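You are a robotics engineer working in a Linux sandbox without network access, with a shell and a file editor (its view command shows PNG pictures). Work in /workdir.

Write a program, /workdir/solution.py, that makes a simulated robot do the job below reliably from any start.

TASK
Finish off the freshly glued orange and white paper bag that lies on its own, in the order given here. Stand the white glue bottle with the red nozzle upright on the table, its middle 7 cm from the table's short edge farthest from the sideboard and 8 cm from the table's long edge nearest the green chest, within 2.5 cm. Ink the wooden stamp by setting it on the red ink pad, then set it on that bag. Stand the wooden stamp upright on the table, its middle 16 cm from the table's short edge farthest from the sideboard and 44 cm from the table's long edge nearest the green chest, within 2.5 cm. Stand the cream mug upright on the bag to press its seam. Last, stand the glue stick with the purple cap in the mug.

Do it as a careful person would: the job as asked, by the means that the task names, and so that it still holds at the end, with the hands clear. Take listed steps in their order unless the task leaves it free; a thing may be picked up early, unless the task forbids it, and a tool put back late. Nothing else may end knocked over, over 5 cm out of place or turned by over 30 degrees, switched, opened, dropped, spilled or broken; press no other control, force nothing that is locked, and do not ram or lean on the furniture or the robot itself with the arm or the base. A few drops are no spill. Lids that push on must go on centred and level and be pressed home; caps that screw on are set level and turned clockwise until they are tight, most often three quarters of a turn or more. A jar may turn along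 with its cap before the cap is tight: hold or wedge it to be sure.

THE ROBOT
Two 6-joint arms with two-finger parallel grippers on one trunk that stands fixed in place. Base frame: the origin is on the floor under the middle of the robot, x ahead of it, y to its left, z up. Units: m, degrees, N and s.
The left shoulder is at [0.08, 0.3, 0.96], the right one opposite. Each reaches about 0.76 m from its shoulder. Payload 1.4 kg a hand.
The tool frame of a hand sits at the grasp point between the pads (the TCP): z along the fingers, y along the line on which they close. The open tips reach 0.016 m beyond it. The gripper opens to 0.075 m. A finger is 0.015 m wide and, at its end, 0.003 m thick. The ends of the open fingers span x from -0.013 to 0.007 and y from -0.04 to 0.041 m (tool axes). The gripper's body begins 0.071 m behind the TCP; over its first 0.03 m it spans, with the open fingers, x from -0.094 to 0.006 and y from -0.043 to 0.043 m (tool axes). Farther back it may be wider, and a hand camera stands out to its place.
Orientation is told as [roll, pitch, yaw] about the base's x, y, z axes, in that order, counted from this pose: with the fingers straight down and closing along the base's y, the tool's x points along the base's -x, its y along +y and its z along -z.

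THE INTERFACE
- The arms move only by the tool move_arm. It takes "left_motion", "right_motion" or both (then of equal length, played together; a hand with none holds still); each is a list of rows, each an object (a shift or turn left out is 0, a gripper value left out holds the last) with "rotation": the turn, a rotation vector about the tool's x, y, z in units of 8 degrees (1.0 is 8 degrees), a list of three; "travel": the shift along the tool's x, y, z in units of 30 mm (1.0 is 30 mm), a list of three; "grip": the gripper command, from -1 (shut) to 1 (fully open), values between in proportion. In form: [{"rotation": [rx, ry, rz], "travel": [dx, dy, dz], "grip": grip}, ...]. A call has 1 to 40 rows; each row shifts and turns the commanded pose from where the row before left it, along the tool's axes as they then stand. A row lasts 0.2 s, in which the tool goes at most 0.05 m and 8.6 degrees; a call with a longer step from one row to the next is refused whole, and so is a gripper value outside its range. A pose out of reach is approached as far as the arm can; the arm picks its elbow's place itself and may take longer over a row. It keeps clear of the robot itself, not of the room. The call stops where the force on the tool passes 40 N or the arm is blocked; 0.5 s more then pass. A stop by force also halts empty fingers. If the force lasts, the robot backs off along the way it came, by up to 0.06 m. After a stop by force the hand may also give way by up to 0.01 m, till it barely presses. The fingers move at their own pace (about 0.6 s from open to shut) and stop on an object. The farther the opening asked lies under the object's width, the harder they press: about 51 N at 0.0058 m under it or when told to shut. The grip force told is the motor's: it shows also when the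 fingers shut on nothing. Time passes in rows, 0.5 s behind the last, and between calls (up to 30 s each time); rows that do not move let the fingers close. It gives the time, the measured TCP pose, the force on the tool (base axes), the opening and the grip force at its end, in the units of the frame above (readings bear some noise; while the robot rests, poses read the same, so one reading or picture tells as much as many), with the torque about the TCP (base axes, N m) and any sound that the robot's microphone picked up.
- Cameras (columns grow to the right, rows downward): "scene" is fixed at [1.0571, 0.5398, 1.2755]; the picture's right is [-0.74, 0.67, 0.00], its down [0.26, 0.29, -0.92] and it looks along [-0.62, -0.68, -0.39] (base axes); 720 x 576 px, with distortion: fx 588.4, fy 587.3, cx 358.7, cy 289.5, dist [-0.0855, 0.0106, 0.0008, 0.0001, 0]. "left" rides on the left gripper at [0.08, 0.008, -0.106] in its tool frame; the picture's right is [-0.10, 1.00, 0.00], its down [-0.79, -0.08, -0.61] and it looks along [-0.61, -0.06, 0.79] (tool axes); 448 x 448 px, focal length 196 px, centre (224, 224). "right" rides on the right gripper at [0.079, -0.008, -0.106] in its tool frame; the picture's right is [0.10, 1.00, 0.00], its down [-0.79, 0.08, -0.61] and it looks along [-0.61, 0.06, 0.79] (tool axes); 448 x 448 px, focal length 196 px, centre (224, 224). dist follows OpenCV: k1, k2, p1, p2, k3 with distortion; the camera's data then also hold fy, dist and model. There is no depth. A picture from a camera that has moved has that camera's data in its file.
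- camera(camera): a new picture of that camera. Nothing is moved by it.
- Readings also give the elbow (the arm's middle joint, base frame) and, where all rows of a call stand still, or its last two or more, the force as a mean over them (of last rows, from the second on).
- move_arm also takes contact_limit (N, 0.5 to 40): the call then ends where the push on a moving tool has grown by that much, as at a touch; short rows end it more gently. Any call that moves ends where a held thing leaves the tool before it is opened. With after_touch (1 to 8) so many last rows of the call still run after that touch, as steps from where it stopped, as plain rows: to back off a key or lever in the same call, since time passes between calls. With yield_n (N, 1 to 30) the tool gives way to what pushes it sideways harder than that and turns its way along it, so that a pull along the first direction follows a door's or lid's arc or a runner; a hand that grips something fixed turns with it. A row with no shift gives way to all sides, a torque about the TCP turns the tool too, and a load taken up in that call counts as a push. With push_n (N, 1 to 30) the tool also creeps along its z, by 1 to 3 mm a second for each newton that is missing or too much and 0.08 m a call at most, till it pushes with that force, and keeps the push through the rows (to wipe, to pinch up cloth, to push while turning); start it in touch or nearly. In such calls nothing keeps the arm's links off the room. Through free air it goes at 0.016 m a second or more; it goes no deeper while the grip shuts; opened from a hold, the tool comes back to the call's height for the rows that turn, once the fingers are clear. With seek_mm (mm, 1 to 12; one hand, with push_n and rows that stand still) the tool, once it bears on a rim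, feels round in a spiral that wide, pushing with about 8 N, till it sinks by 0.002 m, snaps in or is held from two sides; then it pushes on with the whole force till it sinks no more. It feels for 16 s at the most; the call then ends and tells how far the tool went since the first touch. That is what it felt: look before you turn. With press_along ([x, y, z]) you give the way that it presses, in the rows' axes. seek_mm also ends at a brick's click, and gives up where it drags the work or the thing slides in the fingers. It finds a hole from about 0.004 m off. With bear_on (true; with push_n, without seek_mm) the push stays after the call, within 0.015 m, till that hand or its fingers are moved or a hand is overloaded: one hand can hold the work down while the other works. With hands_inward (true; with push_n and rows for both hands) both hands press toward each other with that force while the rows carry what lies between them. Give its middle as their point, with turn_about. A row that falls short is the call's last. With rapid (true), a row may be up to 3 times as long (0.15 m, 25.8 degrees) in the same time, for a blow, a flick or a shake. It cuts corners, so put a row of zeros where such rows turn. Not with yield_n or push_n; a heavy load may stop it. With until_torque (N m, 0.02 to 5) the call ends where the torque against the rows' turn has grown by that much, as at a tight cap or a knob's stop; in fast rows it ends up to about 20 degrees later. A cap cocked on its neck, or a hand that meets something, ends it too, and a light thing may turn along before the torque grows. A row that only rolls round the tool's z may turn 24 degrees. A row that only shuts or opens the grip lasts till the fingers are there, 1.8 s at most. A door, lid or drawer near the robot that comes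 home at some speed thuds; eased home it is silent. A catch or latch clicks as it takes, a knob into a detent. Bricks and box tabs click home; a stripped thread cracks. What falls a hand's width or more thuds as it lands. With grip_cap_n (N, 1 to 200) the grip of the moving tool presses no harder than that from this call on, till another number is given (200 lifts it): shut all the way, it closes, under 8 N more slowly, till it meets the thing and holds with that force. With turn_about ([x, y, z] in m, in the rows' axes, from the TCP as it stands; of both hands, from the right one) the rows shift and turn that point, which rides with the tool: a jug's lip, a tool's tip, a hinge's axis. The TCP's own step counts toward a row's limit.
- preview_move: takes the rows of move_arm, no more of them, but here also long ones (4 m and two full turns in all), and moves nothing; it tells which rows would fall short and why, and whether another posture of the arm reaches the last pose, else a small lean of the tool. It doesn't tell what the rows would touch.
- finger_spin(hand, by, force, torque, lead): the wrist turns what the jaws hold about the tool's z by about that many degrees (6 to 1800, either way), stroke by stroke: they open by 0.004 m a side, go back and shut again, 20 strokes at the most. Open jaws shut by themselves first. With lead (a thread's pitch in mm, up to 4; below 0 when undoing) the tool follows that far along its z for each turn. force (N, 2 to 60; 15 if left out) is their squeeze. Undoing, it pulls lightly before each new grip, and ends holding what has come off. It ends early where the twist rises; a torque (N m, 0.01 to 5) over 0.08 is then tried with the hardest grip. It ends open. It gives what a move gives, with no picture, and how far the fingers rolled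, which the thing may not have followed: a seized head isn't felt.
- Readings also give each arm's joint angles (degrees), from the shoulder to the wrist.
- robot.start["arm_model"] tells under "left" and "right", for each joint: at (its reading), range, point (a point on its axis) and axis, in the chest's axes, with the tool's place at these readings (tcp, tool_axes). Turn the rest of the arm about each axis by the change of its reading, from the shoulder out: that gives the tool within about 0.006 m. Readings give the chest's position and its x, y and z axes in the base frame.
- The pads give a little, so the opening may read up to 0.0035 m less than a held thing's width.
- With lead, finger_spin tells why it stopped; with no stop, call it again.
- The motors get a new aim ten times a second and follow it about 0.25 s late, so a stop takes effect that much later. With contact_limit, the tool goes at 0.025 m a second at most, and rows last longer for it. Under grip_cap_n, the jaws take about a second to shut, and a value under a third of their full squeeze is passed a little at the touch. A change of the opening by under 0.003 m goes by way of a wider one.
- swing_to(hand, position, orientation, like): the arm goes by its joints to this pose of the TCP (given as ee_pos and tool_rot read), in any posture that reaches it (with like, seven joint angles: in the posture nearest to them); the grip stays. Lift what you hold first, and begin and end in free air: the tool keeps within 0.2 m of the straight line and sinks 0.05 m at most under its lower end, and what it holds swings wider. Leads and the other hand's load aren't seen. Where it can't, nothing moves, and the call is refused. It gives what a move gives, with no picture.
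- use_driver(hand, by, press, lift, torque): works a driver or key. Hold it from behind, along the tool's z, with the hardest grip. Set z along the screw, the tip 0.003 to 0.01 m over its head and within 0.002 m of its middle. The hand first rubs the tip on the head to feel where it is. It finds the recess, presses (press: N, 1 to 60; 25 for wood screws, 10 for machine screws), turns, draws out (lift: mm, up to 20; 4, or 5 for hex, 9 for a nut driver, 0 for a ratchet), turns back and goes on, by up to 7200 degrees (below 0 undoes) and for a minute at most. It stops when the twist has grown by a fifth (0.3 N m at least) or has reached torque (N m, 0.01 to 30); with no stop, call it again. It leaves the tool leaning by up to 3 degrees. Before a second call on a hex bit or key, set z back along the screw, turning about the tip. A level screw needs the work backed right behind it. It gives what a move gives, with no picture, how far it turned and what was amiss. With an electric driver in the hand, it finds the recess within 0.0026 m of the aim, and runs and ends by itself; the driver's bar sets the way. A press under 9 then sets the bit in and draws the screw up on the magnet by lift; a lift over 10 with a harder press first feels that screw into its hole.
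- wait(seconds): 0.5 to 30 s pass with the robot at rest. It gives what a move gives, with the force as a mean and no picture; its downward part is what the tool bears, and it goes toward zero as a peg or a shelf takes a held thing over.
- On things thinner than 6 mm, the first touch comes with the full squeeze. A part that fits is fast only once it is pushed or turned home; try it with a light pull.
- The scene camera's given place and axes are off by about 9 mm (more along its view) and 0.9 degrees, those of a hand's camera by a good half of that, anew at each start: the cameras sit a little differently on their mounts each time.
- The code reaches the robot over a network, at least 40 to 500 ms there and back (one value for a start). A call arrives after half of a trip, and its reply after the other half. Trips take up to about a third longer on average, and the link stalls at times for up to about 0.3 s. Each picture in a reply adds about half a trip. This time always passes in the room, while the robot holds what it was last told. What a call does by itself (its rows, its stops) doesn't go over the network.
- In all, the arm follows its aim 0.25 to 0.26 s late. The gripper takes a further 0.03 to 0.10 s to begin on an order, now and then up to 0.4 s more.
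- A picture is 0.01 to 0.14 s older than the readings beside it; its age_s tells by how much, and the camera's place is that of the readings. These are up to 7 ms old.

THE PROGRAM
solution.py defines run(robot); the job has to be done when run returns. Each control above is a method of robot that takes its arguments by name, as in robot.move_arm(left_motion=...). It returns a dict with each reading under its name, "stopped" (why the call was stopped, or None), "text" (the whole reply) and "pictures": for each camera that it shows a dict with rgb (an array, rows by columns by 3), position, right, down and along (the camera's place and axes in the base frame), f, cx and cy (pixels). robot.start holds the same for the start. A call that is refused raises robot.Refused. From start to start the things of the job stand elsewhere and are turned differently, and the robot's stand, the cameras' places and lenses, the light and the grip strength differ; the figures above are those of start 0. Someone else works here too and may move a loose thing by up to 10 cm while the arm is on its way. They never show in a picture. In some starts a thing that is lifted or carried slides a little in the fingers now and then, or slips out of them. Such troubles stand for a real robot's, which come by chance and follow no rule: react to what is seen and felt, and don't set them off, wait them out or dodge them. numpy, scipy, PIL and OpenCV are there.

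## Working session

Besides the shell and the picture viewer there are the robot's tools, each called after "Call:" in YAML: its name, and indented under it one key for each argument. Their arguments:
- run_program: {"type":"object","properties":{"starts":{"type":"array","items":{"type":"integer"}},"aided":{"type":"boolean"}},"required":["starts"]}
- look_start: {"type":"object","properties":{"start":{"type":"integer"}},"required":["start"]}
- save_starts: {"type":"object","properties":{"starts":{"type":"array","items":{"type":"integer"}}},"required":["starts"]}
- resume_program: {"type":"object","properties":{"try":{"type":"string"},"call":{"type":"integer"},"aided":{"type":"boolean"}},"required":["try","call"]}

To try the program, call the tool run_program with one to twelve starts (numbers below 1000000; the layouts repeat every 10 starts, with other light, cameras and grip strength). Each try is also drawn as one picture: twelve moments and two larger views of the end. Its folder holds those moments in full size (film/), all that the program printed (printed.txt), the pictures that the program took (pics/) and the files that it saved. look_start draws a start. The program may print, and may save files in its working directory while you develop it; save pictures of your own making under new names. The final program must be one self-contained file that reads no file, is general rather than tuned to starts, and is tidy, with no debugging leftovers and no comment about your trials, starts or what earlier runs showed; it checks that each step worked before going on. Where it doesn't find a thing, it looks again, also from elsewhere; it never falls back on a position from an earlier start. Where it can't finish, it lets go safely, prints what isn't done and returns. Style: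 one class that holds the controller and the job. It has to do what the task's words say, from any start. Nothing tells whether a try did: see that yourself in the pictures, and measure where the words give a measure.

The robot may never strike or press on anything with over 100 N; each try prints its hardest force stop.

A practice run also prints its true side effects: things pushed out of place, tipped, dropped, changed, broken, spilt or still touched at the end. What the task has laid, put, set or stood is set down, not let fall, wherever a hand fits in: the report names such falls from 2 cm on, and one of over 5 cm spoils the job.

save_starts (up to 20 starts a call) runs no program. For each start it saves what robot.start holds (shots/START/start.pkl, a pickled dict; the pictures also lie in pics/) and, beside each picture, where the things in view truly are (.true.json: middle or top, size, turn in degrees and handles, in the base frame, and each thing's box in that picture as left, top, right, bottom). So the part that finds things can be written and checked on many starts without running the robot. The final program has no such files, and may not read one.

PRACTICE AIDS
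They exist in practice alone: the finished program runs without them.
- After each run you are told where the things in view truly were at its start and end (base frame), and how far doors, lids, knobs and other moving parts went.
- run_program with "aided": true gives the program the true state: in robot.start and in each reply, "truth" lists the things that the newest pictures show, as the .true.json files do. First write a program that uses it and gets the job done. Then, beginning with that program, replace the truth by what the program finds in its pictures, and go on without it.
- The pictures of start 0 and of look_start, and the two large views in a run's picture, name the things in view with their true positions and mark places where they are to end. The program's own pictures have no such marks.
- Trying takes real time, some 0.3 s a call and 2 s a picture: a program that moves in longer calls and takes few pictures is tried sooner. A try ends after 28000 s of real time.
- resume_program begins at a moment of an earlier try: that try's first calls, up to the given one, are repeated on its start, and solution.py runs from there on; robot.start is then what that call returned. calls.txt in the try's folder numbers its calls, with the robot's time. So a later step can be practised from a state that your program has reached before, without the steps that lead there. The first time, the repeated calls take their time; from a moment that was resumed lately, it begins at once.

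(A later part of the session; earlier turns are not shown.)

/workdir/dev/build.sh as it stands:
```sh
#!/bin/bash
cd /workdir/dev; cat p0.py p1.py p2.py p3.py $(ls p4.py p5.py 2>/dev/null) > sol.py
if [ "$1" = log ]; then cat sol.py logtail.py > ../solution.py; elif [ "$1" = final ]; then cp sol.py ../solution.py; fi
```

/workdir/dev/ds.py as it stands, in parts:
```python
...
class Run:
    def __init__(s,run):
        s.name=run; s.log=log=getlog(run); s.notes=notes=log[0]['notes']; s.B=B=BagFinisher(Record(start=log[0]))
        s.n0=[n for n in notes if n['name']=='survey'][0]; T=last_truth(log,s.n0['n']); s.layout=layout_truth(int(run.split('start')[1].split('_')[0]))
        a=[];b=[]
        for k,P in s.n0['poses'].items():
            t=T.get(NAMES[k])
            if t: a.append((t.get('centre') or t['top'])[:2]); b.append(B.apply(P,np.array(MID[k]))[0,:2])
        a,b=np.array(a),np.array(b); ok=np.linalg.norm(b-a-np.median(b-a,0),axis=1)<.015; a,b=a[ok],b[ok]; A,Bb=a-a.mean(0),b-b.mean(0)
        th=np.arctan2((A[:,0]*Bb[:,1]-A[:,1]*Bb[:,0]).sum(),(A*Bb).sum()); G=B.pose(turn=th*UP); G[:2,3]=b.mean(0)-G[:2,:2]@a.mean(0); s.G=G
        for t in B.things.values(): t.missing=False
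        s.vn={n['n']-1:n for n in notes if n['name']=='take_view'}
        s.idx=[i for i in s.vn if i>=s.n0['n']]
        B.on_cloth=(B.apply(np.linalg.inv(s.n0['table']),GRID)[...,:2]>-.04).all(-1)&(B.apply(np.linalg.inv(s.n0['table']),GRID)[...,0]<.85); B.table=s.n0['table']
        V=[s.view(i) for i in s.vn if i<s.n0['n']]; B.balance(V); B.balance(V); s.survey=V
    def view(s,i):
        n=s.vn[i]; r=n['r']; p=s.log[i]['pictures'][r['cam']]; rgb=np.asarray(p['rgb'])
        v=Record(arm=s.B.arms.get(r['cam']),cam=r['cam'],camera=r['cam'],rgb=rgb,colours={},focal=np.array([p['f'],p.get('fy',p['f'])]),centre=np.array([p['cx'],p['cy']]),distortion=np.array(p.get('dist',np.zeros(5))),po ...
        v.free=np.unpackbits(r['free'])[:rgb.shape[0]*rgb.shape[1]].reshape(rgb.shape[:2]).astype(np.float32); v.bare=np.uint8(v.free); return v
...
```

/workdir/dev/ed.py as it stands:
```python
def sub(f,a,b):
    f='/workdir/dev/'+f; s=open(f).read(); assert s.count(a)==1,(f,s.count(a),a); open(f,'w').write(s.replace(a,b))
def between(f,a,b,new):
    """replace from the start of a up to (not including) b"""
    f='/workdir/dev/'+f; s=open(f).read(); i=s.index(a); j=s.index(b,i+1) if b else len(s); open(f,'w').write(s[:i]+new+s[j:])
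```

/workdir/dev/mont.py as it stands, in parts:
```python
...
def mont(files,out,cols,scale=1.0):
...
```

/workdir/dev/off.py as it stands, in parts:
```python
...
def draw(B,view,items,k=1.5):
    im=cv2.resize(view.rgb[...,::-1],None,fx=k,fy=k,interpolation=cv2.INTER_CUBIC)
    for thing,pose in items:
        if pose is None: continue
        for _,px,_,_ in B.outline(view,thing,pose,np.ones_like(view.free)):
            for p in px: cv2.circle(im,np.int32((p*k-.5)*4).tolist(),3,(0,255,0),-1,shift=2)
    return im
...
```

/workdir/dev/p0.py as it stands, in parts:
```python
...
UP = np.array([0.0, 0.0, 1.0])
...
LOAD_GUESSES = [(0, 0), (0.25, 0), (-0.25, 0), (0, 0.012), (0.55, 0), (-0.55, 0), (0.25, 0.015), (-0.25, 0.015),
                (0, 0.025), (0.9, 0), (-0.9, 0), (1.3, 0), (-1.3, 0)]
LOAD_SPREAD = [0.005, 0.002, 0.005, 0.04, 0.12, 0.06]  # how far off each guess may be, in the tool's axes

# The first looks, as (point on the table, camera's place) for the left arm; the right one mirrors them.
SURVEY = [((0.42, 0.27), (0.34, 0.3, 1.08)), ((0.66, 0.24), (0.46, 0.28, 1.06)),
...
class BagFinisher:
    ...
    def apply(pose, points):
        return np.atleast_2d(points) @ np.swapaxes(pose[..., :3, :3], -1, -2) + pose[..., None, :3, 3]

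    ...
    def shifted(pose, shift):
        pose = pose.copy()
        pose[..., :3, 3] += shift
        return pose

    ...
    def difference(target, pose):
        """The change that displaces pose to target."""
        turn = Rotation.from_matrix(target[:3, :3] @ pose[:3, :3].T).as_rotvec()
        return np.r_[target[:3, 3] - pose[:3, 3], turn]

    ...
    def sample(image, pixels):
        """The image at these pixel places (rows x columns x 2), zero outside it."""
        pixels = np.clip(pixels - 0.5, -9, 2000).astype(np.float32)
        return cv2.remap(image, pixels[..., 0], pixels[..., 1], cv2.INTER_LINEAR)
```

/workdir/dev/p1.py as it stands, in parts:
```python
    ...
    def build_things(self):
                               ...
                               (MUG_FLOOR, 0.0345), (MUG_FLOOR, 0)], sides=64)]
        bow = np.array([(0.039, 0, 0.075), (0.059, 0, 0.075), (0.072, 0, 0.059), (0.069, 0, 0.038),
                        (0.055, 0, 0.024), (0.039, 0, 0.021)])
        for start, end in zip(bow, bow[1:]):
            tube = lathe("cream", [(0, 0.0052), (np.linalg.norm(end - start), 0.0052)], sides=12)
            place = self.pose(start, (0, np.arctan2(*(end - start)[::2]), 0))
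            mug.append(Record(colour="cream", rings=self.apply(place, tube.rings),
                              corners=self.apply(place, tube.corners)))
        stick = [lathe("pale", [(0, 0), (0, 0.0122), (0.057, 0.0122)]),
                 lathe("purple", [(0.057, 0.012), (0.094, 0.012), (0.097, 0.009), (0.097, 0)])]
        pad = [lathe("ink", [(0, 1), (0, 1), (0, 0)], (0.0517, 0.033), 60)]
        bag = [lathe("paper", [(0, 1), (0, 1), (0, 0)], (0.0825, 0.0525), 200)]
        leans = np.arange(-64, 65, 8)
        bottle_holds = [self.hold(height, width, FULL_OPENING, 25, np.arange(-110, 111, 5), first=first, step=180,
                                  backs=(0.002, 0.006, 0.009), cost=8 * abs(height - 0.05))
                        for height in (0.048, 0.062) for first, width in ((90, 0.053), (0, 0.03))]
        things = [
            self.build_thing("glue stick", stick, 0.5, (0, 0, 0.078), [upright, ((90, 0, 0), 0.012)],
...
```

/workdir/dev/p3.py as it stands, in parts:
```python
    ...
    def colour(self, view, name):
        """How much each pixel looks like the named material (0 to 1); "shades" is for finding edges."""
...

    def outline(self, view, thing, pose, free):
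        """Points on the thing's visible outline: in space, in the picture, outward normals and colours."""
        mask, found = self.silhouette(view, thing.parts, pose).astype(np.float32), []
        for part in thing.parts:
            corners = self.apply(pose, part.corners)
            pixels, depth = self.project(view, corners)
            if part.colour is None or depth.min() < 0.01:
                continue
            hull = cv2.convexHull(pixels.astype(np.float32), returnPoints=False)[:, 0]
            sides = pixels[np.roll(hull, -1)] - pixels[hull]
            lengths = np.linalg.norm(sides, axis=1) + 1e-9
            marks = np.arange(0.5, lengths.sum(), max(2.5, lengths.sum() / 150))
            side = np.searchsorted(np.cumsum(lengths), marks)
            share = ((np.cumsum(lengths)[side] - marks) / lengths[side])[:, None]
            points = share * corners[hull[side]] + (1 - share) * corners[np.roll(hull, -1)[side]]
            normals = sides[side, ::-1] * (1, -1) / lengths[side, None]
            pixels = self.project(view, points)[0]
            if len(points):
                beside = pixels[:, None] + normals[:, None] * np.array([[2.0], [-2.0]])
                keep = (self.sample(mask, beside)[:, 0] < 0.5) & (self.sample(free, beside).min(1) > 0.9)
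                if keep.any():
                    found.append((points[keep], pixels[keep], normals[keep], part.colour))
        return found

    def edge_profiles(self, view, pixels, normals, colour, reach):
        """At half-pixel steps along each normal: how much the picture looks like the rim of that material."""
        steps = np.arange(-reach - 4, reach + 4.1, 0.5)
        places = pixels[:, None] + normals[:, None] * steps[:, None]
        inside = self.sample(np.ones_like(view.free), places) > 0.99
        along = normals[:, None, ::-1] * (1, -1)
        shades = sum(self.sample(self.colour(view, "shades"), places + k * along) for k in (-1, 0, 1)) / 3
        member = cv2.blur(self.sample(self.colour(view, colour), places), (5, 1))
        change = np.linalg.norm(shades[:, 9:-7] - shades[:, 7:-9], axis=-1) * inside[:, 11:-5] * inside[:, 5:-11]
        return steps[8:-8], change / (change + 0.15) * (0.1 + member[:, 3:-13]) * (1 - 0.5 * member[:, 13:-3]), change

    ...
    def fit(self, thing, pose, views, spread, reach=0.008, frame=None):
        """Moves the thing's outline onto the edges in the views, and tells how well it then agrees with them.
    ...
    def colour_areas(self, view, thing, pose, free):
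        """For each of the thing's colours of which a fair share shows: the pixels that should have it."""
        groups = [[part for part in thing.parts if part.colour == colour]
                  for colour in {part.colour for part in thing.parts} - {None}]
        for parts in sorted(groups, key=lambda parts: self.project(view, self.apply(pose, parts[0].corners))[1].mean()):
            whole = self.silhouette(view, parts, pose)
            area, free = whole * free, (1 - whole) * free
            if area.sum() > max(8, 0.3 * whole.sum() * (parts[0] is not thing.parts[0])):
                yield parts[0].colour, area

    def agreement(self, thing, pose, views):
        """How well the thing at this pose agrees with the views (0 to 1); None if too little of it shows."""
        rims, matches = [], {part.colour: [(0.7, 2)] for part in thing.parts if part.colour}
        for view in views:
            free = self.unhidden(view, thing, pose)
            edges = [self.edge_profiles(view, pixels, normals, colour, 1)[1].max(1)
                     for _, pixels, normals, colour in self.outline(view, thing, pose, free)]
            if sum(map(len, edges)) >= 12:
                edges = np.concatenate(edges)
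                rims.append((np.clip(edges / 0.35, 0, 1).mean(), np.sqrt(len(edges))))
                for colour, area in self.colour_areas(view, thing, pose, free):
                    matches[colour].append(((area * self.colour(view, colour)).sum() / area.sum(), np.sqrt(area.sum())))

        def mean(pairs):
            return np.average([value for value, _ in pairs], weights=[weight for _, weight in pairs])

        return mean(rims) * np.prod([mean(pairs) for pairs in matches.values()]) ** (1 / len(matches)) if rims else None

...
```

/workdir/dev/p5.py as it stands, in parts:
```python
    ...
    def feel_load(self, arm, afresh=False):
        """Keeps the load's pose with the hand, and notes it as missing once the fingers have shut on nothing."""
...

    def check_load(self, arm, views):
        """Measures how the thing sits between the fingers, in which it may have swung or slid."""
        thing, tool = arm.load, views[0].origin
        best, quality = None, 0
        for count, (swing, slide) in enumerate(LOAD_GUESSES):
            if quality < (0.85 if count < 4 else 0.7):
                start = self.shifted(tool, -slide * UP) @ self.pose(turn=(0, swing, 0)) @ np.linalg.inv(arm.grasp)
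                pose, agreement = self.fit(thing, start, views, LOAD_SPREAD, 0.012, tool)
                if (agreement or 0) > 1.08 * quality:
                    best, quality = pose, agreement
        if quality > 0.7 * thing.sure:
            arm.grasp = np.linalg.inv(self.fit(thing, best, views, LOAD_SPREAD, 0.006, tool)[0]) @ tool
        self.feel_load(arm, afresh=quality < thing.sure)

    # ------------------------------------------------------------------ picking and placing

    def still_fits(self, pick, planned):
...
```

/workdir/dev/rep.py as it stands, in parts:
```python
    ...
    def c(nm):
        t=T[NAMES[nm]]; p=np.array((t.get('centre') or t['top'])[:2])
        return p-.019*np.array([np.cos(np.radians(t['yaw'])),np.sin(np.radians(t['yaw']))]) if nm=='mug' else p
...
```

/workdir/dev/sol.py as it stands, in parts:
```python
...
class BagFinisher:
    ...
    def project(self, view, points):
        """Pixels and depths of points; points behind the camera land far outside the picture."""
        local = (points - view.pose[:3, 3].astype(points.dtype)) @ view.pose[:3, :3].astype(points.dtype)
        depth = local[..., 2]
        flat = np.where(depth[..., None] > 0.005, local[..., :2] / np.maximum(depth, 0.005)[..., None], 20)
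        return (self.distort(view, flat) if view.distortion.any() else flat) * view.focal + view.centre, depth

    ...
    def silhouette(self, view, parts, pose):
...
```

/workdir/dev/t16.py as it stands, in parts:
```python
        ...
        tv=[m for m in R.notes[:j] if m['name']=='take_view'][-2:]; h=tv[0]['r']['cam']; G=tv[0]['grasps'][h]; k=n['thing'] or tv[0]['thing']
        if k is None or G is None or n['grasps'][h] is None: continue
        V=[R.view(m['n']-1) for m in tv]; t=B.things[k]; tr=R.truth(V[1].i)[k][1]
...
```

```bash
cd /workdir/dev && export OMP_NUM_THREADS=1 OPENBLAS_NUM_THREADS=1 && cat > e2.py <<'E'
from ed import *
sub('p0.py','''LOAD_SPREAD = [0.005, 0.002, 0.005, 0.04, 0.12, 0.06]  # how far off each guess may be, in the tool's axes
''','''LOAD_SPREAD = [0.005, 0.002, 0.005, 0.04, 0.12, 0.06]  # how far off each guess may be, in the tool's axes
FIRM_SPREAD = [0.003, 0.0015, 0.003, 0.015, 0.025, 0.025]  # the same for a thing that has not moved
''')
between('p5.py','    def check_load','        self.feel_load(arm, afresh=quality','''    def check_load(self, arm, views):
        """Measures how the thing sits between the fingers; a swing or slide must show clearly to be believed."""
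        thing, tool, seat = arm.load, views[0].origin, np.linalg.inv(arm.grasp)
        best, quality = self.fit(thing, tool @ seat, views, FIRM_SPREAD, frame=tool)
        quality = quality or 0
        to_beat = 1.15 * quality
        for count, (swing, slide) in enumerate(LOAD_GUESSES):
            if to_beat < (0.9 if count < 4 else 0.76):
                start = self.shifted(tool, -slide * UP) @ self.pose(turn=(0, swing, 0)) @ seat
                pose, agreement = self.fit(thing, start, views, LOAD_SPREAD, 0.012, tool)
                if (agreement or 0) > to_beat:
                    best = self.fit(thing, pose, views, LOAD_SPREAD, 0.006, tool)[0]
                    quality, to_beat = agreement, 1.08 * agreement
        if quality > 0.7 * thing.sure:
            arm.grasp = np.linalg.inv(best) @ tool
''')
E
python e2.py && ./build.sh && (timeout 570 python t16.py 008_start103 008_start106 008_start118 008_start101 > /tmp/a.txt & timeout 570 python t16.py 008_start105 008_start109 008_start110 008_start114 > /tmp/b.txt; wait); cat /tmp/a.txt /tmp/b.txt
```

```text
103 83 stamp small 0.18 0.006 q0.83 [-4 -1 -1] t6
103 108 stamp small -0.24 0.001 q0.87 [ 2 0 -1] t12
103 112 stamp big 0.70 0.025 q0.44 [-1 -8 8] t26
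103 137 stamp same 0.00 0.000 q0.81 [ 0 -2 0] t-5
103 137 stamp big 0.04 0.008 q0.74 [ 1 -4 1] t-13
103 166 stamp big -0.38 0.016 q0.81 [ 6 -1 1] t13
103 187 mug small -0.21 0.010 q0.82 [0 0 6] t5
103 232 glue stick big -0.57 0.015 q0.81 [-5 -2 5] t9
103 284 glue stick big 0.63 0.012 q0.77 [ 1 -4 3] t9
106 88 stamp small -0.18 0.012 q0.80 [1 2 1] t9
106 117 stamp small -0.23 0.009 q0.82 [-1 2 0] t10
106 169 glue stick big 0.65 0.014 q0.62 [ 3 -2 -1] t12
106 173 glue stick big 0.54 0.006 q0.83 [8 6 1] t14
106 176 glue stick small -0.19 0.003 q0.79 [-4 -5 -1] t8
106 189 glue stick small 0.15 0.007 q0.72 [0 0 0] t6
106 300 glue stick big -0.02 0.024 q0.70 [-2 1 5] t13
106 303 glue stick small 0.14 0.004 q0.70 [ 2 -1 1] t7
106 306 glue stick small 0.19 0.006 q0.77 [ 2 -2 3] t9
106 310 glue stick small -0.09 0.002 q0.84 [-2 1 1] t-6
106 310 glue stick big 0.53 0.020 q0.51 [ 0 -1 20] t-5
106 313 glue stick big 0.60 0.019 q0.68 [ 1 0 -1] t6
106 316 glue stick small 0.18 0.003 q0.66 [ 4 -3 -4] t8
106 316 glue stick big -0.50 0.017 q0.64 [-5 2 -6] t9
118 58 glue bottle big 0.67 0.014 q0.70 [-1 0 10] t17
118 85 glue bottle big 0.24 0.005 q0.74 [0 1 9] t-13
118 139 stamp small 0.19 0.006 q0.82 [-1 1 1] t7
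118 143 stamp small 0.21 0.002 q0.84 [-1 -2 1] t9
118 253 glue stick small 0.16 0.007 q0.76 [-2 1 6] t7
118 256 glue stick small -0.22 0.010 q0.81 [-1 7 -2] t18
118 256 glue stick big -0.17 0.008 q0.83 [-1 5 1] t8
118 264 glue stick small 0.19 0.001 q0.67 [-3 -3 4] t7
118 264 glue stick big 0.29 0.020 q0.74 [-2 -3 3] t11
101 34 glue bottle small 0.15 0.004 q0.70 [ 2 -3 5] t-7
101 65 stamp small -0.18 0.008 q0.73 [ 1 -3 1] t8
101 87 stamp small 0.17 0.005 q0.89 [ 0 -3 4] t8
101 87 stamp big 0.67 0.024 q0.60 [ 9 -17 32] t17
101 115 stamp big -0.15 0.002 q0.80 [ 3 -3 -1] t6
101 167 glue stick big -0.64 0.018 q0.68 [ 6 -5 -5] t10
101 174 glue stick big -0.46 0.010 q0.79 [-3 4 5] t25
glue bottle same 10 med [1.17 0.65 0.7  0.75 0.32] max [4.26 3.35 2.33] qmin 0.68
glue bottle small 10 med [1.35 0.81 1.11 0.75 0.25] max [5.4  5.18 6.87] qmin 0.69
glue bottle big 10 med [1.25 0.93 0.61 0.73 0.39] max [ 4.2   9.71 17.29] qmin 0.65
stamp same 28 med [1.96 0.57 0.83 0.88 0.15] max [4.55 1.76 5.02] qmin 0.69
stamp small 28 med [1.99 0.85 1.82 0.85 0.06] max [ 5.47  3.75 11.66] qmin 0.68
stamp big 28 med [2.35 0.76 1.42 0.87 0.27] max [18.95 31.99 26.23] qmin 0.44
mug same 8 med [2.34 2.03 1.42 0.84 0.19] max [6.3  6.05 2.57] qmin 0.8
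mug small 8 med [2.19 2.97 1.4  0.84 0.1 ] max [6.36 6.35 5.24] qmin 0.79
mug big 8 med [2.11 2.97 1.25 0.84 0.44] max [6.33 6.55 2.14] qmin 0.79
glue stick same 32 med [2.29 1.94 0.74 0.79 0.21] max [6.81 5.55 4.76] qmin 0.62
glue stick small 32 med [3.26 1.78 2.63 0.77 0.21] max [ 7.28  6.59 17.75] qmin 0.66
glue stick big 32 med [3.58 1.58 2.82 0.78 0.33] max [10.41 20.07 24.71] qmin 0.51
105 69 stamp small 0.18 0.000 q0.83 [-3 -3 -1] t6
105 94 stamp small 0.18 0.006 q0.76 [-5 1 -2] t7
105 193 glue stick small -0.21 0.010 q0.83 [-4 -5 -4] t14
105 200 glue stick big -0.38 0.001 q0.87 [-7 -9 1] t18
109 35 glue bottle big -0.57 0.015 q0.49 [ 4 0 16] t-41
109 115 stamp small -0.19 0.009 q0.80 [ 4 0 -1] t7
109 142 mug small -0.18 0.012 q0.76 [-3 -3 6] t7
109 173 glue stick small -0.23 0.009 q0.64 [ 0 -6 1] t12
109 173 glue stick big 0.16 0.001 q0.71 [-3 7 2] t20
110 90 stamp small -0.19 0.003 q0.78 [2 1 1] t8
110 94 stamp small 0.15 0.007 q0.68 [-1 -1 0] t5
110 117 stamp small 0.16 0.008 q0.70 [-2 -4 -1] t7
110 117 stamp big 0.64 0.009 q0.66 [-2 -3 0] t9
110 175 glue stick small 0.22 0.002 q0.72 [ 3 0 -2] t8
110 175 glue stick big 0.51 0.001 q0.74 [6 1 4] t18
110 178 glue stick small -0.06 0.005 q0.64 [-8 -5 2] t-1
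110 178 glue stick big -0.02 0.024 q0.59 [-14 -9  7] t-0
110 182 glue stick same 0.00 0.000 q0.76 [-1 -1 -2] t-14
110 182 glue stick small 0.14 0.004 q0.77 [-3 -1 3] t-11
110 185 glue stick same 0.00 0.000 q0.62 [-8 -1 1] t-7
110 185 glue stick big -0.22 0.025 q0.64 [-6 -2 -5] t2
114 85 stamp big -0.43 0.013 q0.90 [-1 0 -1] t5
114 89 stamp big 0.67 0.014 q0.79 [ 4 -3 3] t7
114 170 glue stick small 0.19 0.006 q0.75 [-4 -3 7] t5
114 170 glue stick big 0.58 0.019 q0.74 [-4 -5 12] t12
114 173 glue stick small 0.21 0.002 q0.73 [-4 -4 -1] t14
114 173 glue stick big -0.60 0.002 q0.74 [-4 -4 -1] t14
114 216 glue stick small 0.18 0.008 q0.51 [-4 -4 9] t8
114 216 glue stick big -0.00 0.004 q0.53 [-5 -4 7] t-0
114 225 glue stick same 0.00 0.000 q0.64 [-4 -2 -8] t-2
114 225 glue stick small -0.15 0.010 q0.61 [-7 -1 3] t6
114 225 glue stick big -0.02 0.025 q0.65 [-2 -3 -6] t6
glue bottle same 8 med [1.98 1.   0.36 0.76 0.34] max [3.85 2.28 0.73] qmin 0.67
glue bottle small 8 med [2.65 1.   0.87 0.73 0.26] max [4.25 4.16 1.94] qmin 0.66
glue bottle big 8 med [2.65 1.2  0.46 0.75 0.49] max [ 4.22 15.56 40.9 ] qmin 0.49
stamp same 24 med [2.61 1.13 0.84 0.87 0.14] max [4.82 2.96 4.62] qmin 0.72
stamp small 24 med [2.8  0.84 2.36 0.84 0.06] max [6.31 3.08 8.28] qmin 0.68
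stamp big 24 med [2.33 0.76 1.34 0.86 0.3 ] max [4.83 3.03 8.8 ] qmin 0.66
mug same 8 med [3.33 1.43 0.84 0.89 0.18] max [6.41 4.03 1.88] qmin 0.75
mug small 8 med [3.95 2.12 0.89 0.89 0.19] max [5.27 6.31 7.42] qmin 0.76
mug big 8 med [3.44 1.95 0.85 0.88 0.55] max [6.68 3.57 2.28] qmin 0.76
glue stick same 20 med [4.33 1.5  2.   0.76 0.3 ] max [ 8.46  8.05 13.73] qmin 0.57
glue stick small 20 med [4.64 2.33 3.1  0.74 0.23] max [ 9.36  9.16 14.39] qmin 0.51
glue stick big 20 med [5.9  2.12 2.9  0.74 0.27] max [16.63 12.07 19.96] qmin 0.53
```

```bash
cd /workdir/dev && export OMP_NUM_THREADS=1 OPENBLAS_NUM_THREADS=1 && cat > e3.py <<'E'
from ed import *
between('p5.py','    def check_load','        self.feel_load(arm, afresh=quality','''    def check_load(self, arm, views):
        """Measures how the thing sits between the fingers; the more it seems to have swung, the better it must fit."""
        thing, tool, seat = arm.load, views[0].origin, np.linalg.inv(arm.grasp)
        best, quality = self.fit(thing, tool @ seat, views, FIRM_SPREAD, frame=tool)
        quality = quality or 0
        for count, (swing, slide) in enumerate(LOAD_GUESSES):
            if quality < (0.87 if count < 4 else 0.67):
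                start = self.shifted(tool, -slide * UP) @ self.pose(turn=(0, swing, 0)) @ seat
                pose = self.fit(thing, start, views, LOAD_SPREAD, 0.012, tool)[0]
                pose, agreement = self.fit(thing, pose, views, LOAD_SPREAD, 0.006, tool)
                doubt = 1.02 + min(0.4 * np.linalg.norm(self.difference(pose, tool @ seat)[3:]), 0.13)
                if (agreement or 0) / doubt > quality:
                    best, quality = pose, agreement / doubt
        if quality > 0.65 * thing.sure:
            arm.grasp = np.linalg.inv(best) @ tool
''')
E
python e3.py && ./build.sh && (timeout 570 python t16.py 008_start103 008_start106 008_start118 008_start101 > /tmp/a.txt & timeout 570 python t16.py 008_start105 008_start109 008_start110 008_start114 > /tmp/b.txt; wait); grep -h "same" /tmp/a.txt /tmp/b.txt; for k in small big; do for t in bottle stamp mug stick; do echo $k $t $(cat /tmp/a.txt /tmp/b.txt | grep -v med | grep "$t $k" | awk '{print $NF}'); done; done
```

```text
103 133 stamp same 0.00 0.000 q0.82 [ 0 2 -1] t14
103 137 stamp same 0.00 0.000 q0.81 [ 0 -2 0] t-5
118 264 glue stick same 0.00 0.000 q0.72 [-3 2 -8] t0
glue bottle same 10 med [1.17 0.65 0.7  0.75 0.44] max [5.56 3.35 2.14] qmin 0.7
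stamp same 28 med [1.96 0.6  0.83 0.88 0.14] max [ 4.55  1.76 13.59] qmin 0.72
mug same 8 med [2.34 2.03 1.42 0.84 0.79] max [6.3  6.05 2.57] qmin 0.8
glue stick same 32 med [2.28 2.03 0.64 0.8  0.42] max [6.81 8.17 4.76] qmin 0.68
110 182 glue stick same 0.00 0.000 q0.76 [-1 -1 -2] t-14
110 185 glue stick same 0.00 0.000 q0.62 [-8 -1 1] t-7
114 225 glue stick same 0.00 0.000 q0.64 [-4 -2 -8] t-2
glue bottle same 8 med [1.98 1.   0.36 0.76 0.54] max [3.85 2.28 0.73] qmin 0.67
stamp same 24 med [2.61 0.93 1.   0.87 0.41] max [4.82 2.96 4.62] qmin 0.72
mug same 8 med [3.33 1.43 1.05 0.89 0.19] max [5.28 4.03 2.52] qmin 0.75
glue stick same 20 med [4.33 1.5  1.86 0.76 0.44] max [ 8.46  8.05 13.73] qmin 0.57
small bottle t-7
small stamp t6 t12 t5 t10 t8 t6 t5 t7
small mug t5 t6
small stick t8 t6 t7 t-6 t8 t9 t10 t10 t6 t12 t8 t-1 t-10 t5 t11 t5 t-8 t6
big bottle t28 t-13 t-21 t-41
big stamp t28 t13 t5 t14 t7
big mug
big stick t9 t11 t9 t12 t14 t-5 t6 t9 t8 t11 t6 t25 t5 t13 t18 t18 t-0 t2 t5 t14 t2 t-0
```

```bash
cd /workdir/dev && export OMP_NUM_THREADS=1 OPENBLAS_NUM_THREADS=1 && cat > t25.py <<'E'
from ds import *
ims=[]
for run,ids,k in (('008_start103',[131,132],'stamp'),('008_start114',[223,224],'glue stick'),('008_start110',[180,181],'glue stick')):
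    R=Run(run); B=R.B; V=[R.view(i) for i in ids]; t=B.things[k]; n=R.vn[ids[0]]
    for nm,x in B.things.items(): x.pose=n['poses'][nm]; x.missing=False
    h=V[0].cam; tool=V[0].origin; P0=tool@np.linalg.inv(n['grasps'][h]); P1=B.fit(t,P0,V,FIRM_SPREAD,frame=tool)[0]
    B.feel_load=lambda *a,**k:0; arm=B.arms[h]; arm.load=t; arm.grasp=n['grasps'][h]; B.check_load(arm,V); P2=tool@np.linalg.inv(arm.grasp)
    for P in (P1,P2):
        for v in V:
            im=draw(B,v,[(t,P)],3); c=(B.project(v,B.apply(P0,t.middle))[0][0]*3).astype(int); y,x=max(c[1]-190,0),max(c[0]-190,0); im=cv2.resize(im[y:y+380,x:x+380],(380,380))
            cv2.putText(im,'%.2f t%.0f'%(B.agreement(t,P,[v]) or 0,np.degrees(np.arccos(P[2,2]))),(4,18),0,.6,(0,255,255),2); ims.append(im)
mont(ims,'a.png',4)
E
timeout 500 python t25.py
```

```text
(no output)
```

View /workdir/dev/a.png

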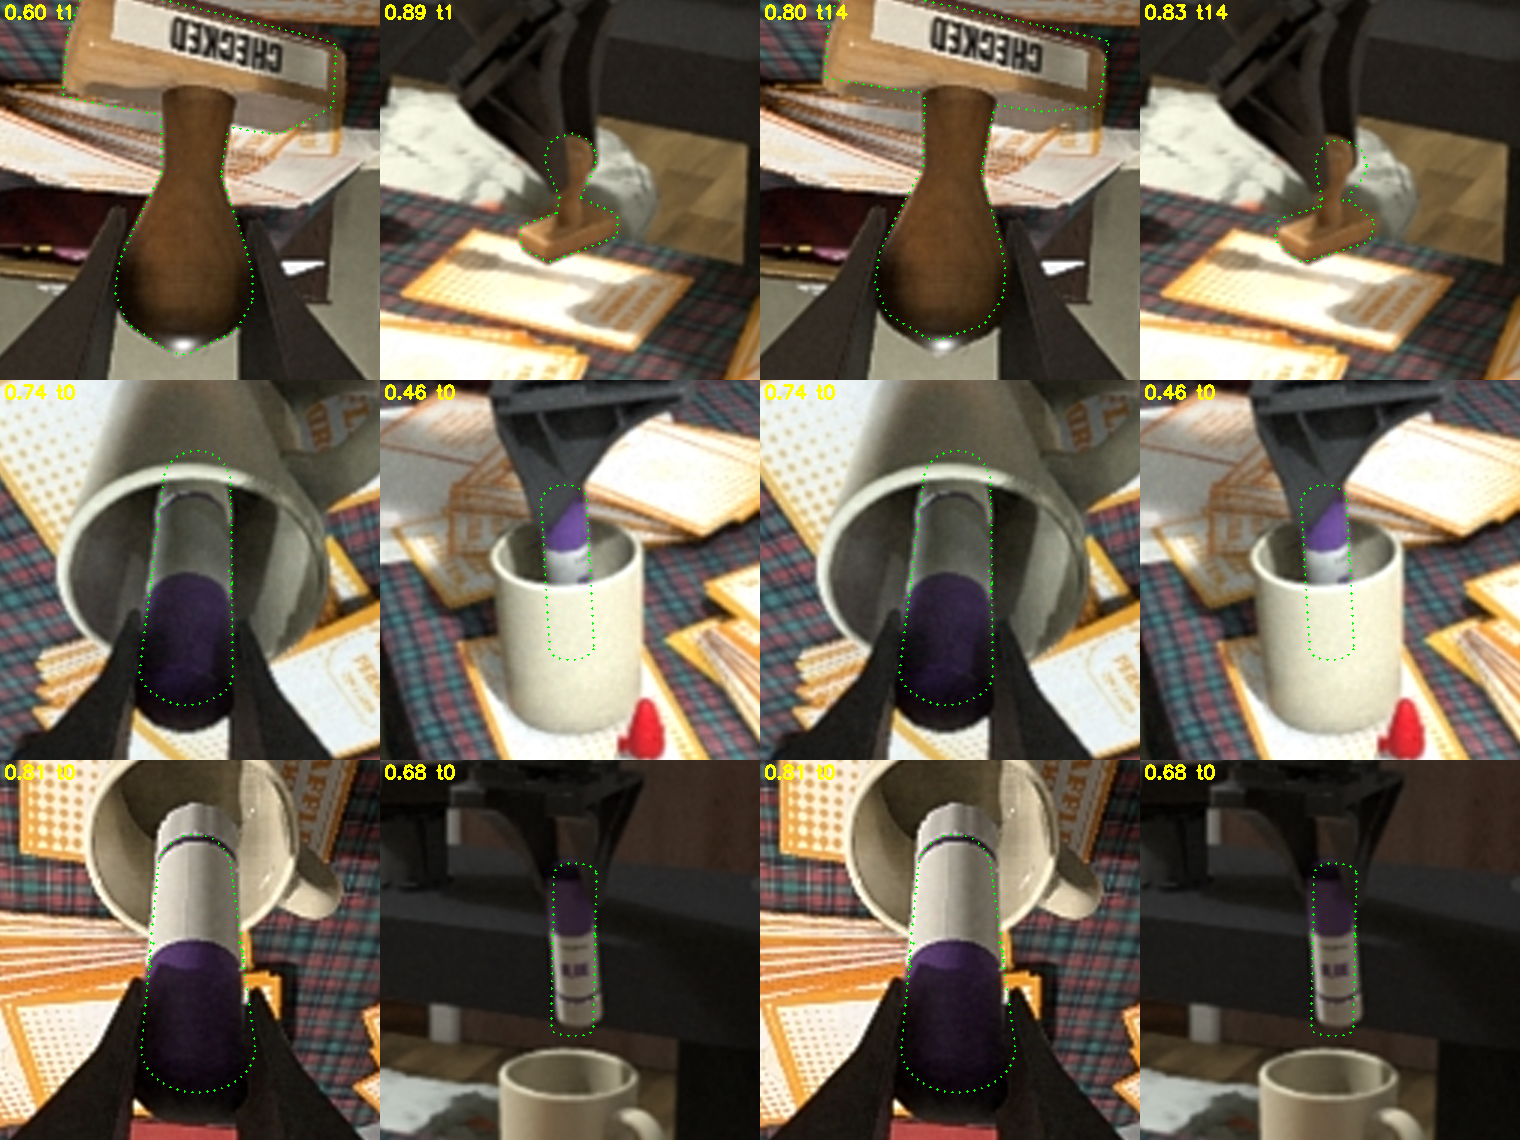

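```bash
cd /workdir/dev && export OMP_NUM_THREADS=1 OPENBLAS_NUM_THREADS=1 && cat > e4.py <<'E'
from ed import *
between('p3.py','    def outline','    def edge_profiles','''    def colour_groups(self, view, thing, pose):
        """The thing's parts by colour, the nearest first; those without a colour count as nearest of all."""
        def distance(parts):
            return np.linalg.norm(self.apply(pose, parts[0].corners.mean(0)) - view.pose[:3, 3]) * bool(parts[0].colour)

        colours = dict.fromkeys(part.colour for part in thing.parts)
        return sorted(([part for part in thing.parts if part.colour == colour] for colour in colours), key=distance)

    def part_outline(self, view, part, pose):
        """Evenly spaced points on a part's outline: in space, in the picture, and their outward normals."""
        corners = self.apply(pose, part.corners)
        pixels, depth = self.project(view, corners)
        if depth.min() < 0.01:
            return (), (), ()
        hull = cv2.convexHull(pixels.astype(np.float32), returnPoints=False)[:, 0]
        sides = pixels[np.roll(hull, -1)] - pixels[hull]
        lengths = np.linalg.norm(sides, axis=1) + 1e-9
        marks = np.arange(0.5, lengths.sum(), max(2.5, lengths.sum() / 150))
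        side = np.searchsorted(np.cumsum(lengths), marks)
        share = ((np.cumsum(lengths)[side] - marks) / lengths[side])[:, None]
        points = share * corners[hull[side]] + (1 - share) * corners[np.roll(hull, -1)[side]]
        return points, self.project(view, points)[0], sides[side, ::-1] * (1, -1) / lengths[side, None]

    def outline(self, view, thing, pose, free):
        """What shows of the outline of each of the thing's colours: points, pixels, normals and the colour."""
        covered, found = np.zeros_like(free, np.float32), []
        for parts in self.colour_groups(view, thing, pose):
            covered = np.maximum(covered, self.silhouette(view, parts, pose))
            for part in parts if parts[0].colour else ():
                points, pixels, normals = self.part_outline(view, part, pose)
                if len(points):
                    beside = pixels[:, None] + normals[:, None] * np.array([[2.0], [-2.0]])
                    keep = (self.sample(covered, beside)[:, 0] < 0.5) & (self.sample(free, beside).min(1) > 0.9)
                    if keep.any():
                        found.append((points[keep], pixels[keep], normals[keep], part.colour))
        return found

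''')
between('p3.py','        groups = [[part for part in thing.parts if part.colour == colour]','    def agreement','''        for parts in self.colour_groups(view, thing, pose):
            whole = self.silhouette(view, parts, pose)
            area, free = whole * free, (1 - whole) * free
            if parts[0].colour and area.sum() > max(8, 0.3 * whole.sum() * (parts[0] is not thing.parts[0])):
                yield parts[0].colour, area

''')
sub('p5.py','min(0.4 * np.linalg.norm(self.difference(pose, tool @ seat)[3:]), 0.13)','min(0.6 * np.linalg.norm(self.difference(pose, tool @ seat)[3:]), 0.16)')
E
python e4.py && ./build.sh && (timeout 570 python t16.py 008_start103 008_start106 008_start118 008_start101 > /tmp/a.txt & timeout 570 python t16.py 008_start105 008_start109 008_start110 008_start114 > /tmp/b.txt; wait); grep -h "same" /tmp/a.txt /tmp/b.txt; for k in small big; do for t in bottle stamp mug stick; do echo $k $t $(cat /tmp/a.txt /tmp/b.txt | grep -v med | grep "$t $k" | awk '{print $NF}'); done; done; grep -h "stick.*med" /tmp/a.txt /tmp/b.txt
```

```text
103 133 stamp same 0.00 0.000 q0.82 [ 0 2 -1] t14
103 137 stamp same 0.00 0.000 q0.81 [ 0 -2 0] t-5
103 284 glue stick same 0.00 0.000 q0.79 [ 0 -4 4] t9
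106 226 glue stick same 0.00 0.000 q0.82 [ 9 -3 -11] t2
glue bottle same 10 med [1.17 0.83 0.82 0.76 0.52] max [5.52 3.35 1.78] qmin 0.67
stamp same 28 med [1.96 0.6  0.83 0.88 0.15] max [ 4.55  1.76 13.59] qmin 0.72
mug same 8 med [2.34 2.03 1.42 0.84 0.75] max [6.3  6.05 2.57] qmin 0.8
glue stick same 32 med [2.62 2.9  0.74 0.79 0.45] max [ 9.1  10.83  9.11] qmin 0.67
109 173 glue stick same 0.00 0.000 q0.74 [-6 17 -4] t19
110 182 glue stick same 0.00 0.000 q0.76 [-2 -2 0] t-14
110 185 glue stick same 0.00 0.000 q0.67 [ 8 -1 0] t12
glue bottle same 8 med [2.13 0.81 0.67 0.76 0.57] max [3.91 5.74 1.11] qmin 0.67
stamp same 24 med [2.61 1.13 0.84 0.87 0.48] max [4.82 2.96 4.62] qmin 0.72
mug same 8 med [3.33 1.43 1.05 0.89 0.18] max [5.28 4.03 2.52] qmin 0.75
glue stick same 20 med [3.78 3.53 1.45 0.76 0.47] max [18.1   5.82 18.54] qmin 0.59
small bottle t-7
small stamp t6 t12 t5 t10 t7 t9 t8 t8 t6 t7 t7 t5 t7
small mug t5 t7
small stick t9 t8 t6 t2 t6 t10 t-5 t8 t16 t7 t8 t11 t11 t20 t16 t-11 t12 t9 t6 t11 t8 t6
big bottle t22 t-13 t-21 t-41
big stamp t28 t8 t-13 t13 t5 t6 t14 t7
big mug
big stick t6 t18 t10 t10 t9 t25 t5 t-0 t12 t-10 t17 t9 t9 t14 t20 t19 t15 t25 t5 t12 t24
glue stick same 32 med [2.62 2.9  0.74 0.79 0.45] max [ 9.1  10.83  9.11] qmin 0.67
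glue stick small 32 med [3.13 3.78 2.18 0.76 0.37] max [ 9.53  8.44 15.61] qmin 0.65
glue stick big 32 med [2.83 3.5  1.31 0.78 0.56] max [10.59 20.71 25.01] qmin 0.62
glue stick same 20 med [3.78 3.53 1.45 0.76 0.47] max [18.1   5.82 18.54] qmin 0.59
glue stick small 20 med [4.42 3.92 4.06 0.73 0.39] max [ 7.75  8.82 20.39] qmin 0.57
glue stick big 20 med [4.59 4.09 1.89 0.74 0.79] max [16.76 11.02 24.63] qmin 0.58
```

```bash
cd /workdir/dev && export OMP_NUM_THREADS=1 OPENBLAS_NUM_THREADS=1 && cat > t26.py <<'E'
from ds import *
ims=[]; k='glue stick'
for run in ('008_start103','008_start109','008_start106','008_start101'):
    R=Run(run); B=R.B; t=B.things[k]
    n=[n for n in R.notes if n['name']=='check_load' and n['thing']==k][0]; ids=[m['n']-1 for m in R.notes if m['name']=='take_view' and m['n']<=n['n']]
    for nm,x in B.things.items(): x.pose=n['poses'][nm]; x.missing=False
    h=R.vn[ids[-2]]['r']['cam']; P0=R.vn[ids[-2]]['r']['origin']@np.linalg.inv(R.vn[ids[-2]]['grasps'][h]); Pr=R.vn[ids[-4]]['poses'][k]
    for i,P in ((ids[-4],Pr),(ids[-3],Pr),(ids[-2],P0),(ids[-1],P0)):
            v=R.view(i); z=3 if v.arm else 5; v.rgb=np.uint8(255*(v.rgb/255.)**.6); im=draw(B,v,[(t,P)],z); c=(B.project(v,B.apply(P,t.middle+.015*UP))[0][0]*z).astype(int); y,x=max(c[1]-190,0),max(c[0]-190,0); im=cv2.resize(im[y:y+380,x:x+380],(380,380))
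            cv2.putText(im,'%.2f t%.0f'%(B.agreement(t,P,[v]) or 0,np.degrees(np.arccos(min(1,P[2,2])))),(4,18),0,.6,(0,255,255),2); ims.append(im)
mont(ims,'a.png',4)
E
timeout 500 python t26.py
```

```text
(no output)
```

View /workdir/dev/a.png

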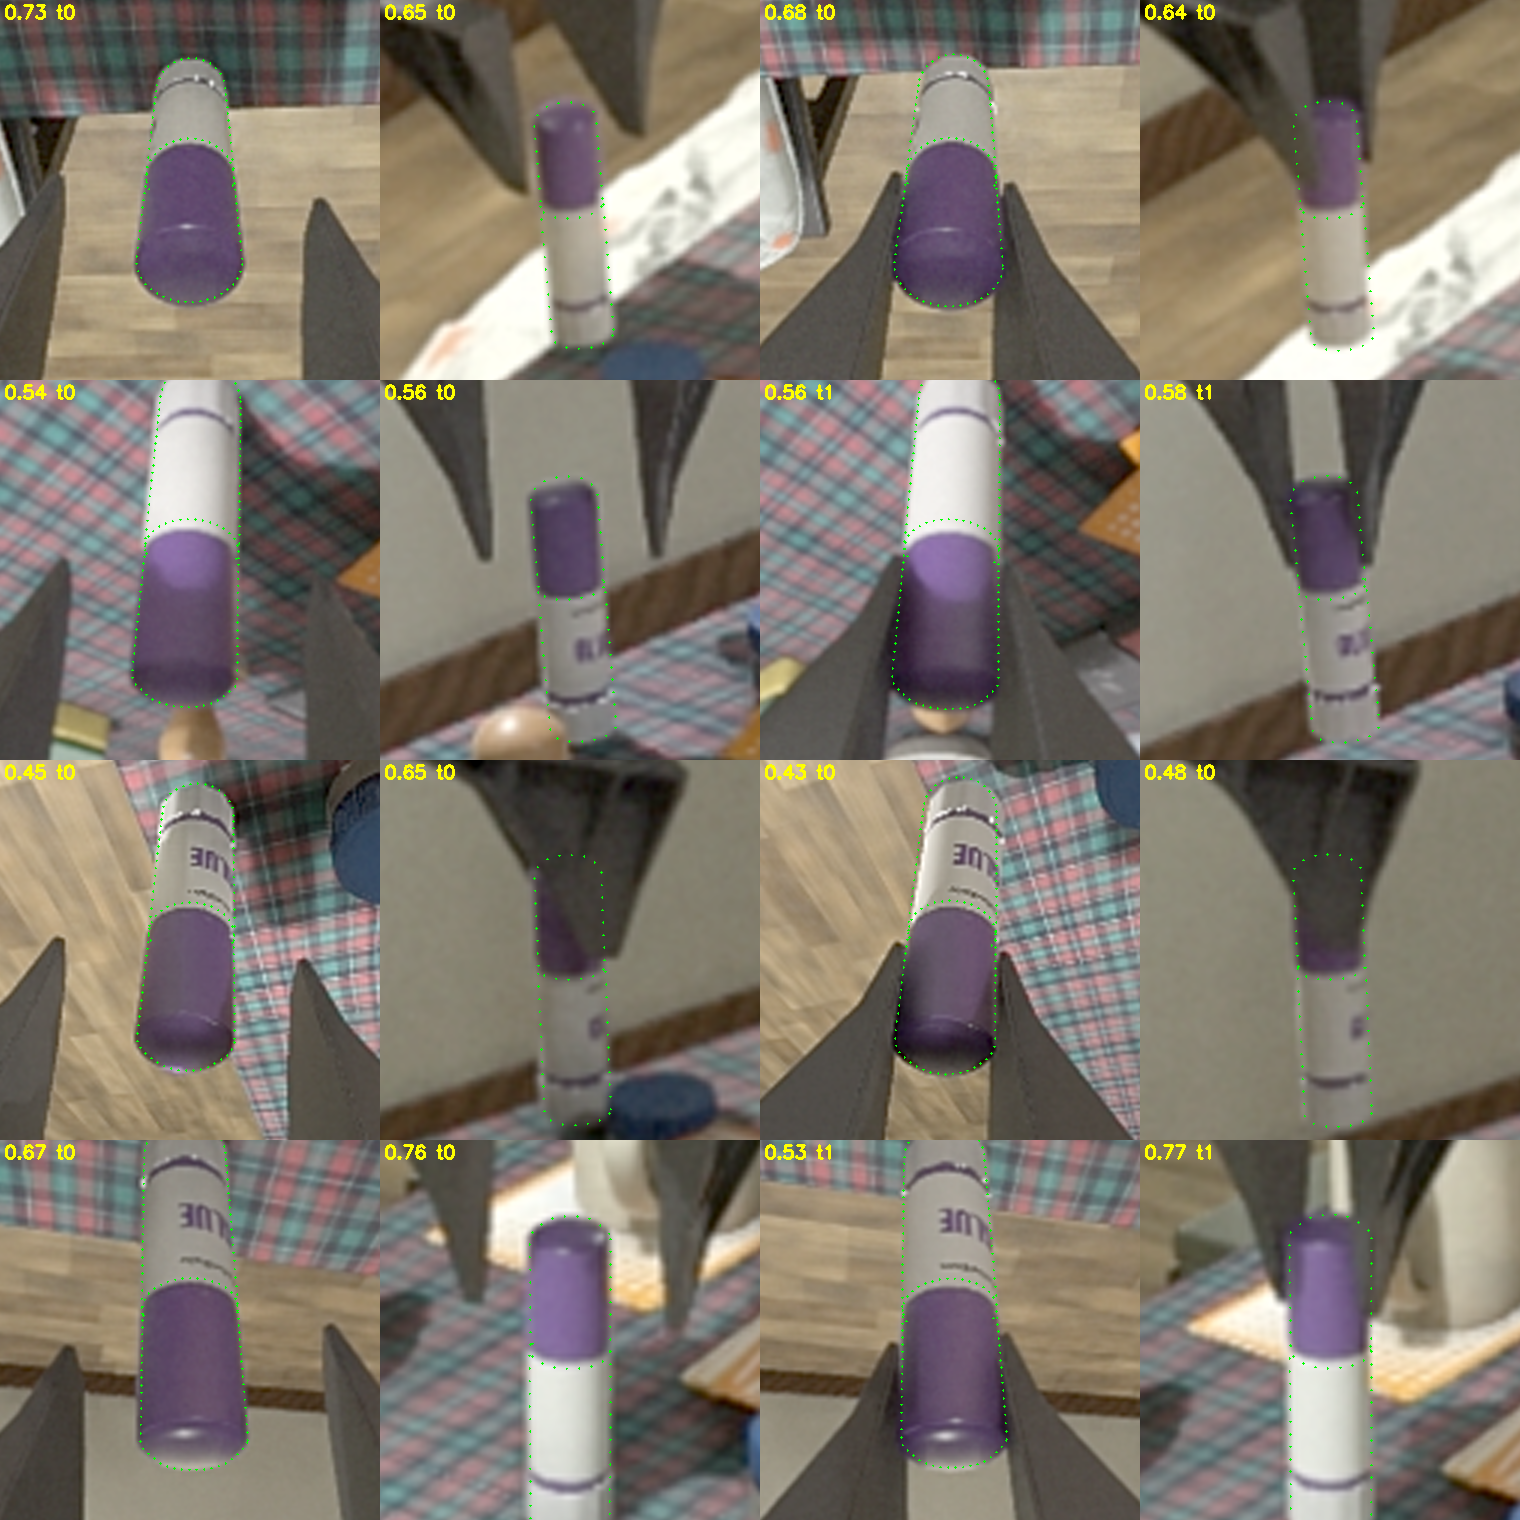

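```bash
cd /workdir/dev && export OMP_NUM_THREADS=1 OPENBLAS_NUM_THREADS=1 && python - <<'E'
from ed import *
sub('p1.py','(0, 0.0122), (0.057, 0.0122)]','(0, 0.0122), (0.059, 0.0122)]')
sub('p1.py','[(0.057, 0.012), (0.094, 0.012)','[(0.059, 0.012), (0.094, 0.012)')
s=open('t16.py').read().replace("if k is None or G is None or n['grasps'][h] is None: continue","if k is None or G is None or n['grasps'][h] is None or k[-5:] not in os.environ.get('K',k): continue").replace('from ds import *','from ds import *\nimport os')
open('t16.py','w').write(s)
E
./build.sh && export K=stick && (timeout 570 python t16.py 008_start103 008_start106 008_start118 008_start101 > /tmp/a.txt & timeout 570 python t16.py 008_start105 008_start109 008_start110 008_start114 > /tmp/b.txt; wait); grep -h "same" /tmp/a.txt /tmp/b.txt; for k in small big; do for t in stick; do echo $k $t $(cat /tmp/a.txt /tmp/b.txt | grep -v med | grep "$t $k" | awk '{print $NF}'); done; done; grep -h "stick.*med" /tmp/a.txt /tmp/b.txt
```

```text
106 226 glue stick same 0.00 0.000 q0.84 [ 7 -2 -11] t0
106 310 glue stick same 0.00 0.000 q0.73 [ 1 -1 1] t-11
glue stick same 32 med [2.4  1.46 0.57 0.81 0.48] max [ 7.26 10.58 11.43] qmin 0.69
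110 182 glue stick same 0.00 0.000 q0.76 [-1 -1 -1] t-14
110 185 glue stick same 0.00 0.000 q0.65 [ 8 -1 -1] t10
114 219 glue stick same 0.00 0.000 q0.72 [-3 -4 0] t-8
glue stick same 20 med [3.35 1.56 1.18 0.77 0.51] max [ 7.68  2.92 13.66] qmin 0.61
small stick t9 t10 t13 t9 t5 t7 t10 t5 t6 t-11 t8
big stick t15 t6 t27 t9 t1 t-1 t5 t21 t6 t12 t12 t24 t5 t13 t11 t7 t12 t6 t15 t10 t17 t17 t23
glue stick same 32 med [2.4  1.46 0.57 0.81 0.48] max [ 7.26 10.58 11.43] qmin 0.69
glue stick small 32 med [2.01 1.81 1.78 0.8  0.39] max [ 9.03  6.37 12.99] qmin 0.66
glue stick big 32 med [2.92 2.03 1.41 0.8  0.39] max [14.2  20.37 26.8 ] qmin 0.54
glue stick same 20 med [3.35 1.56 1.18 0.77 0.51] max [ 7.68  2.92 13.66] qmin 0.61
glue stick small 20 med [3.14 2.   2.05 0.77 0.4 ] max [ 5.9   5.61 10.58] qmin 0.62
glue stick big 20 med [4.8  1.89 5.57 0.74 0.44] max [12.6  17.52 23.14] qmin 0.54
```

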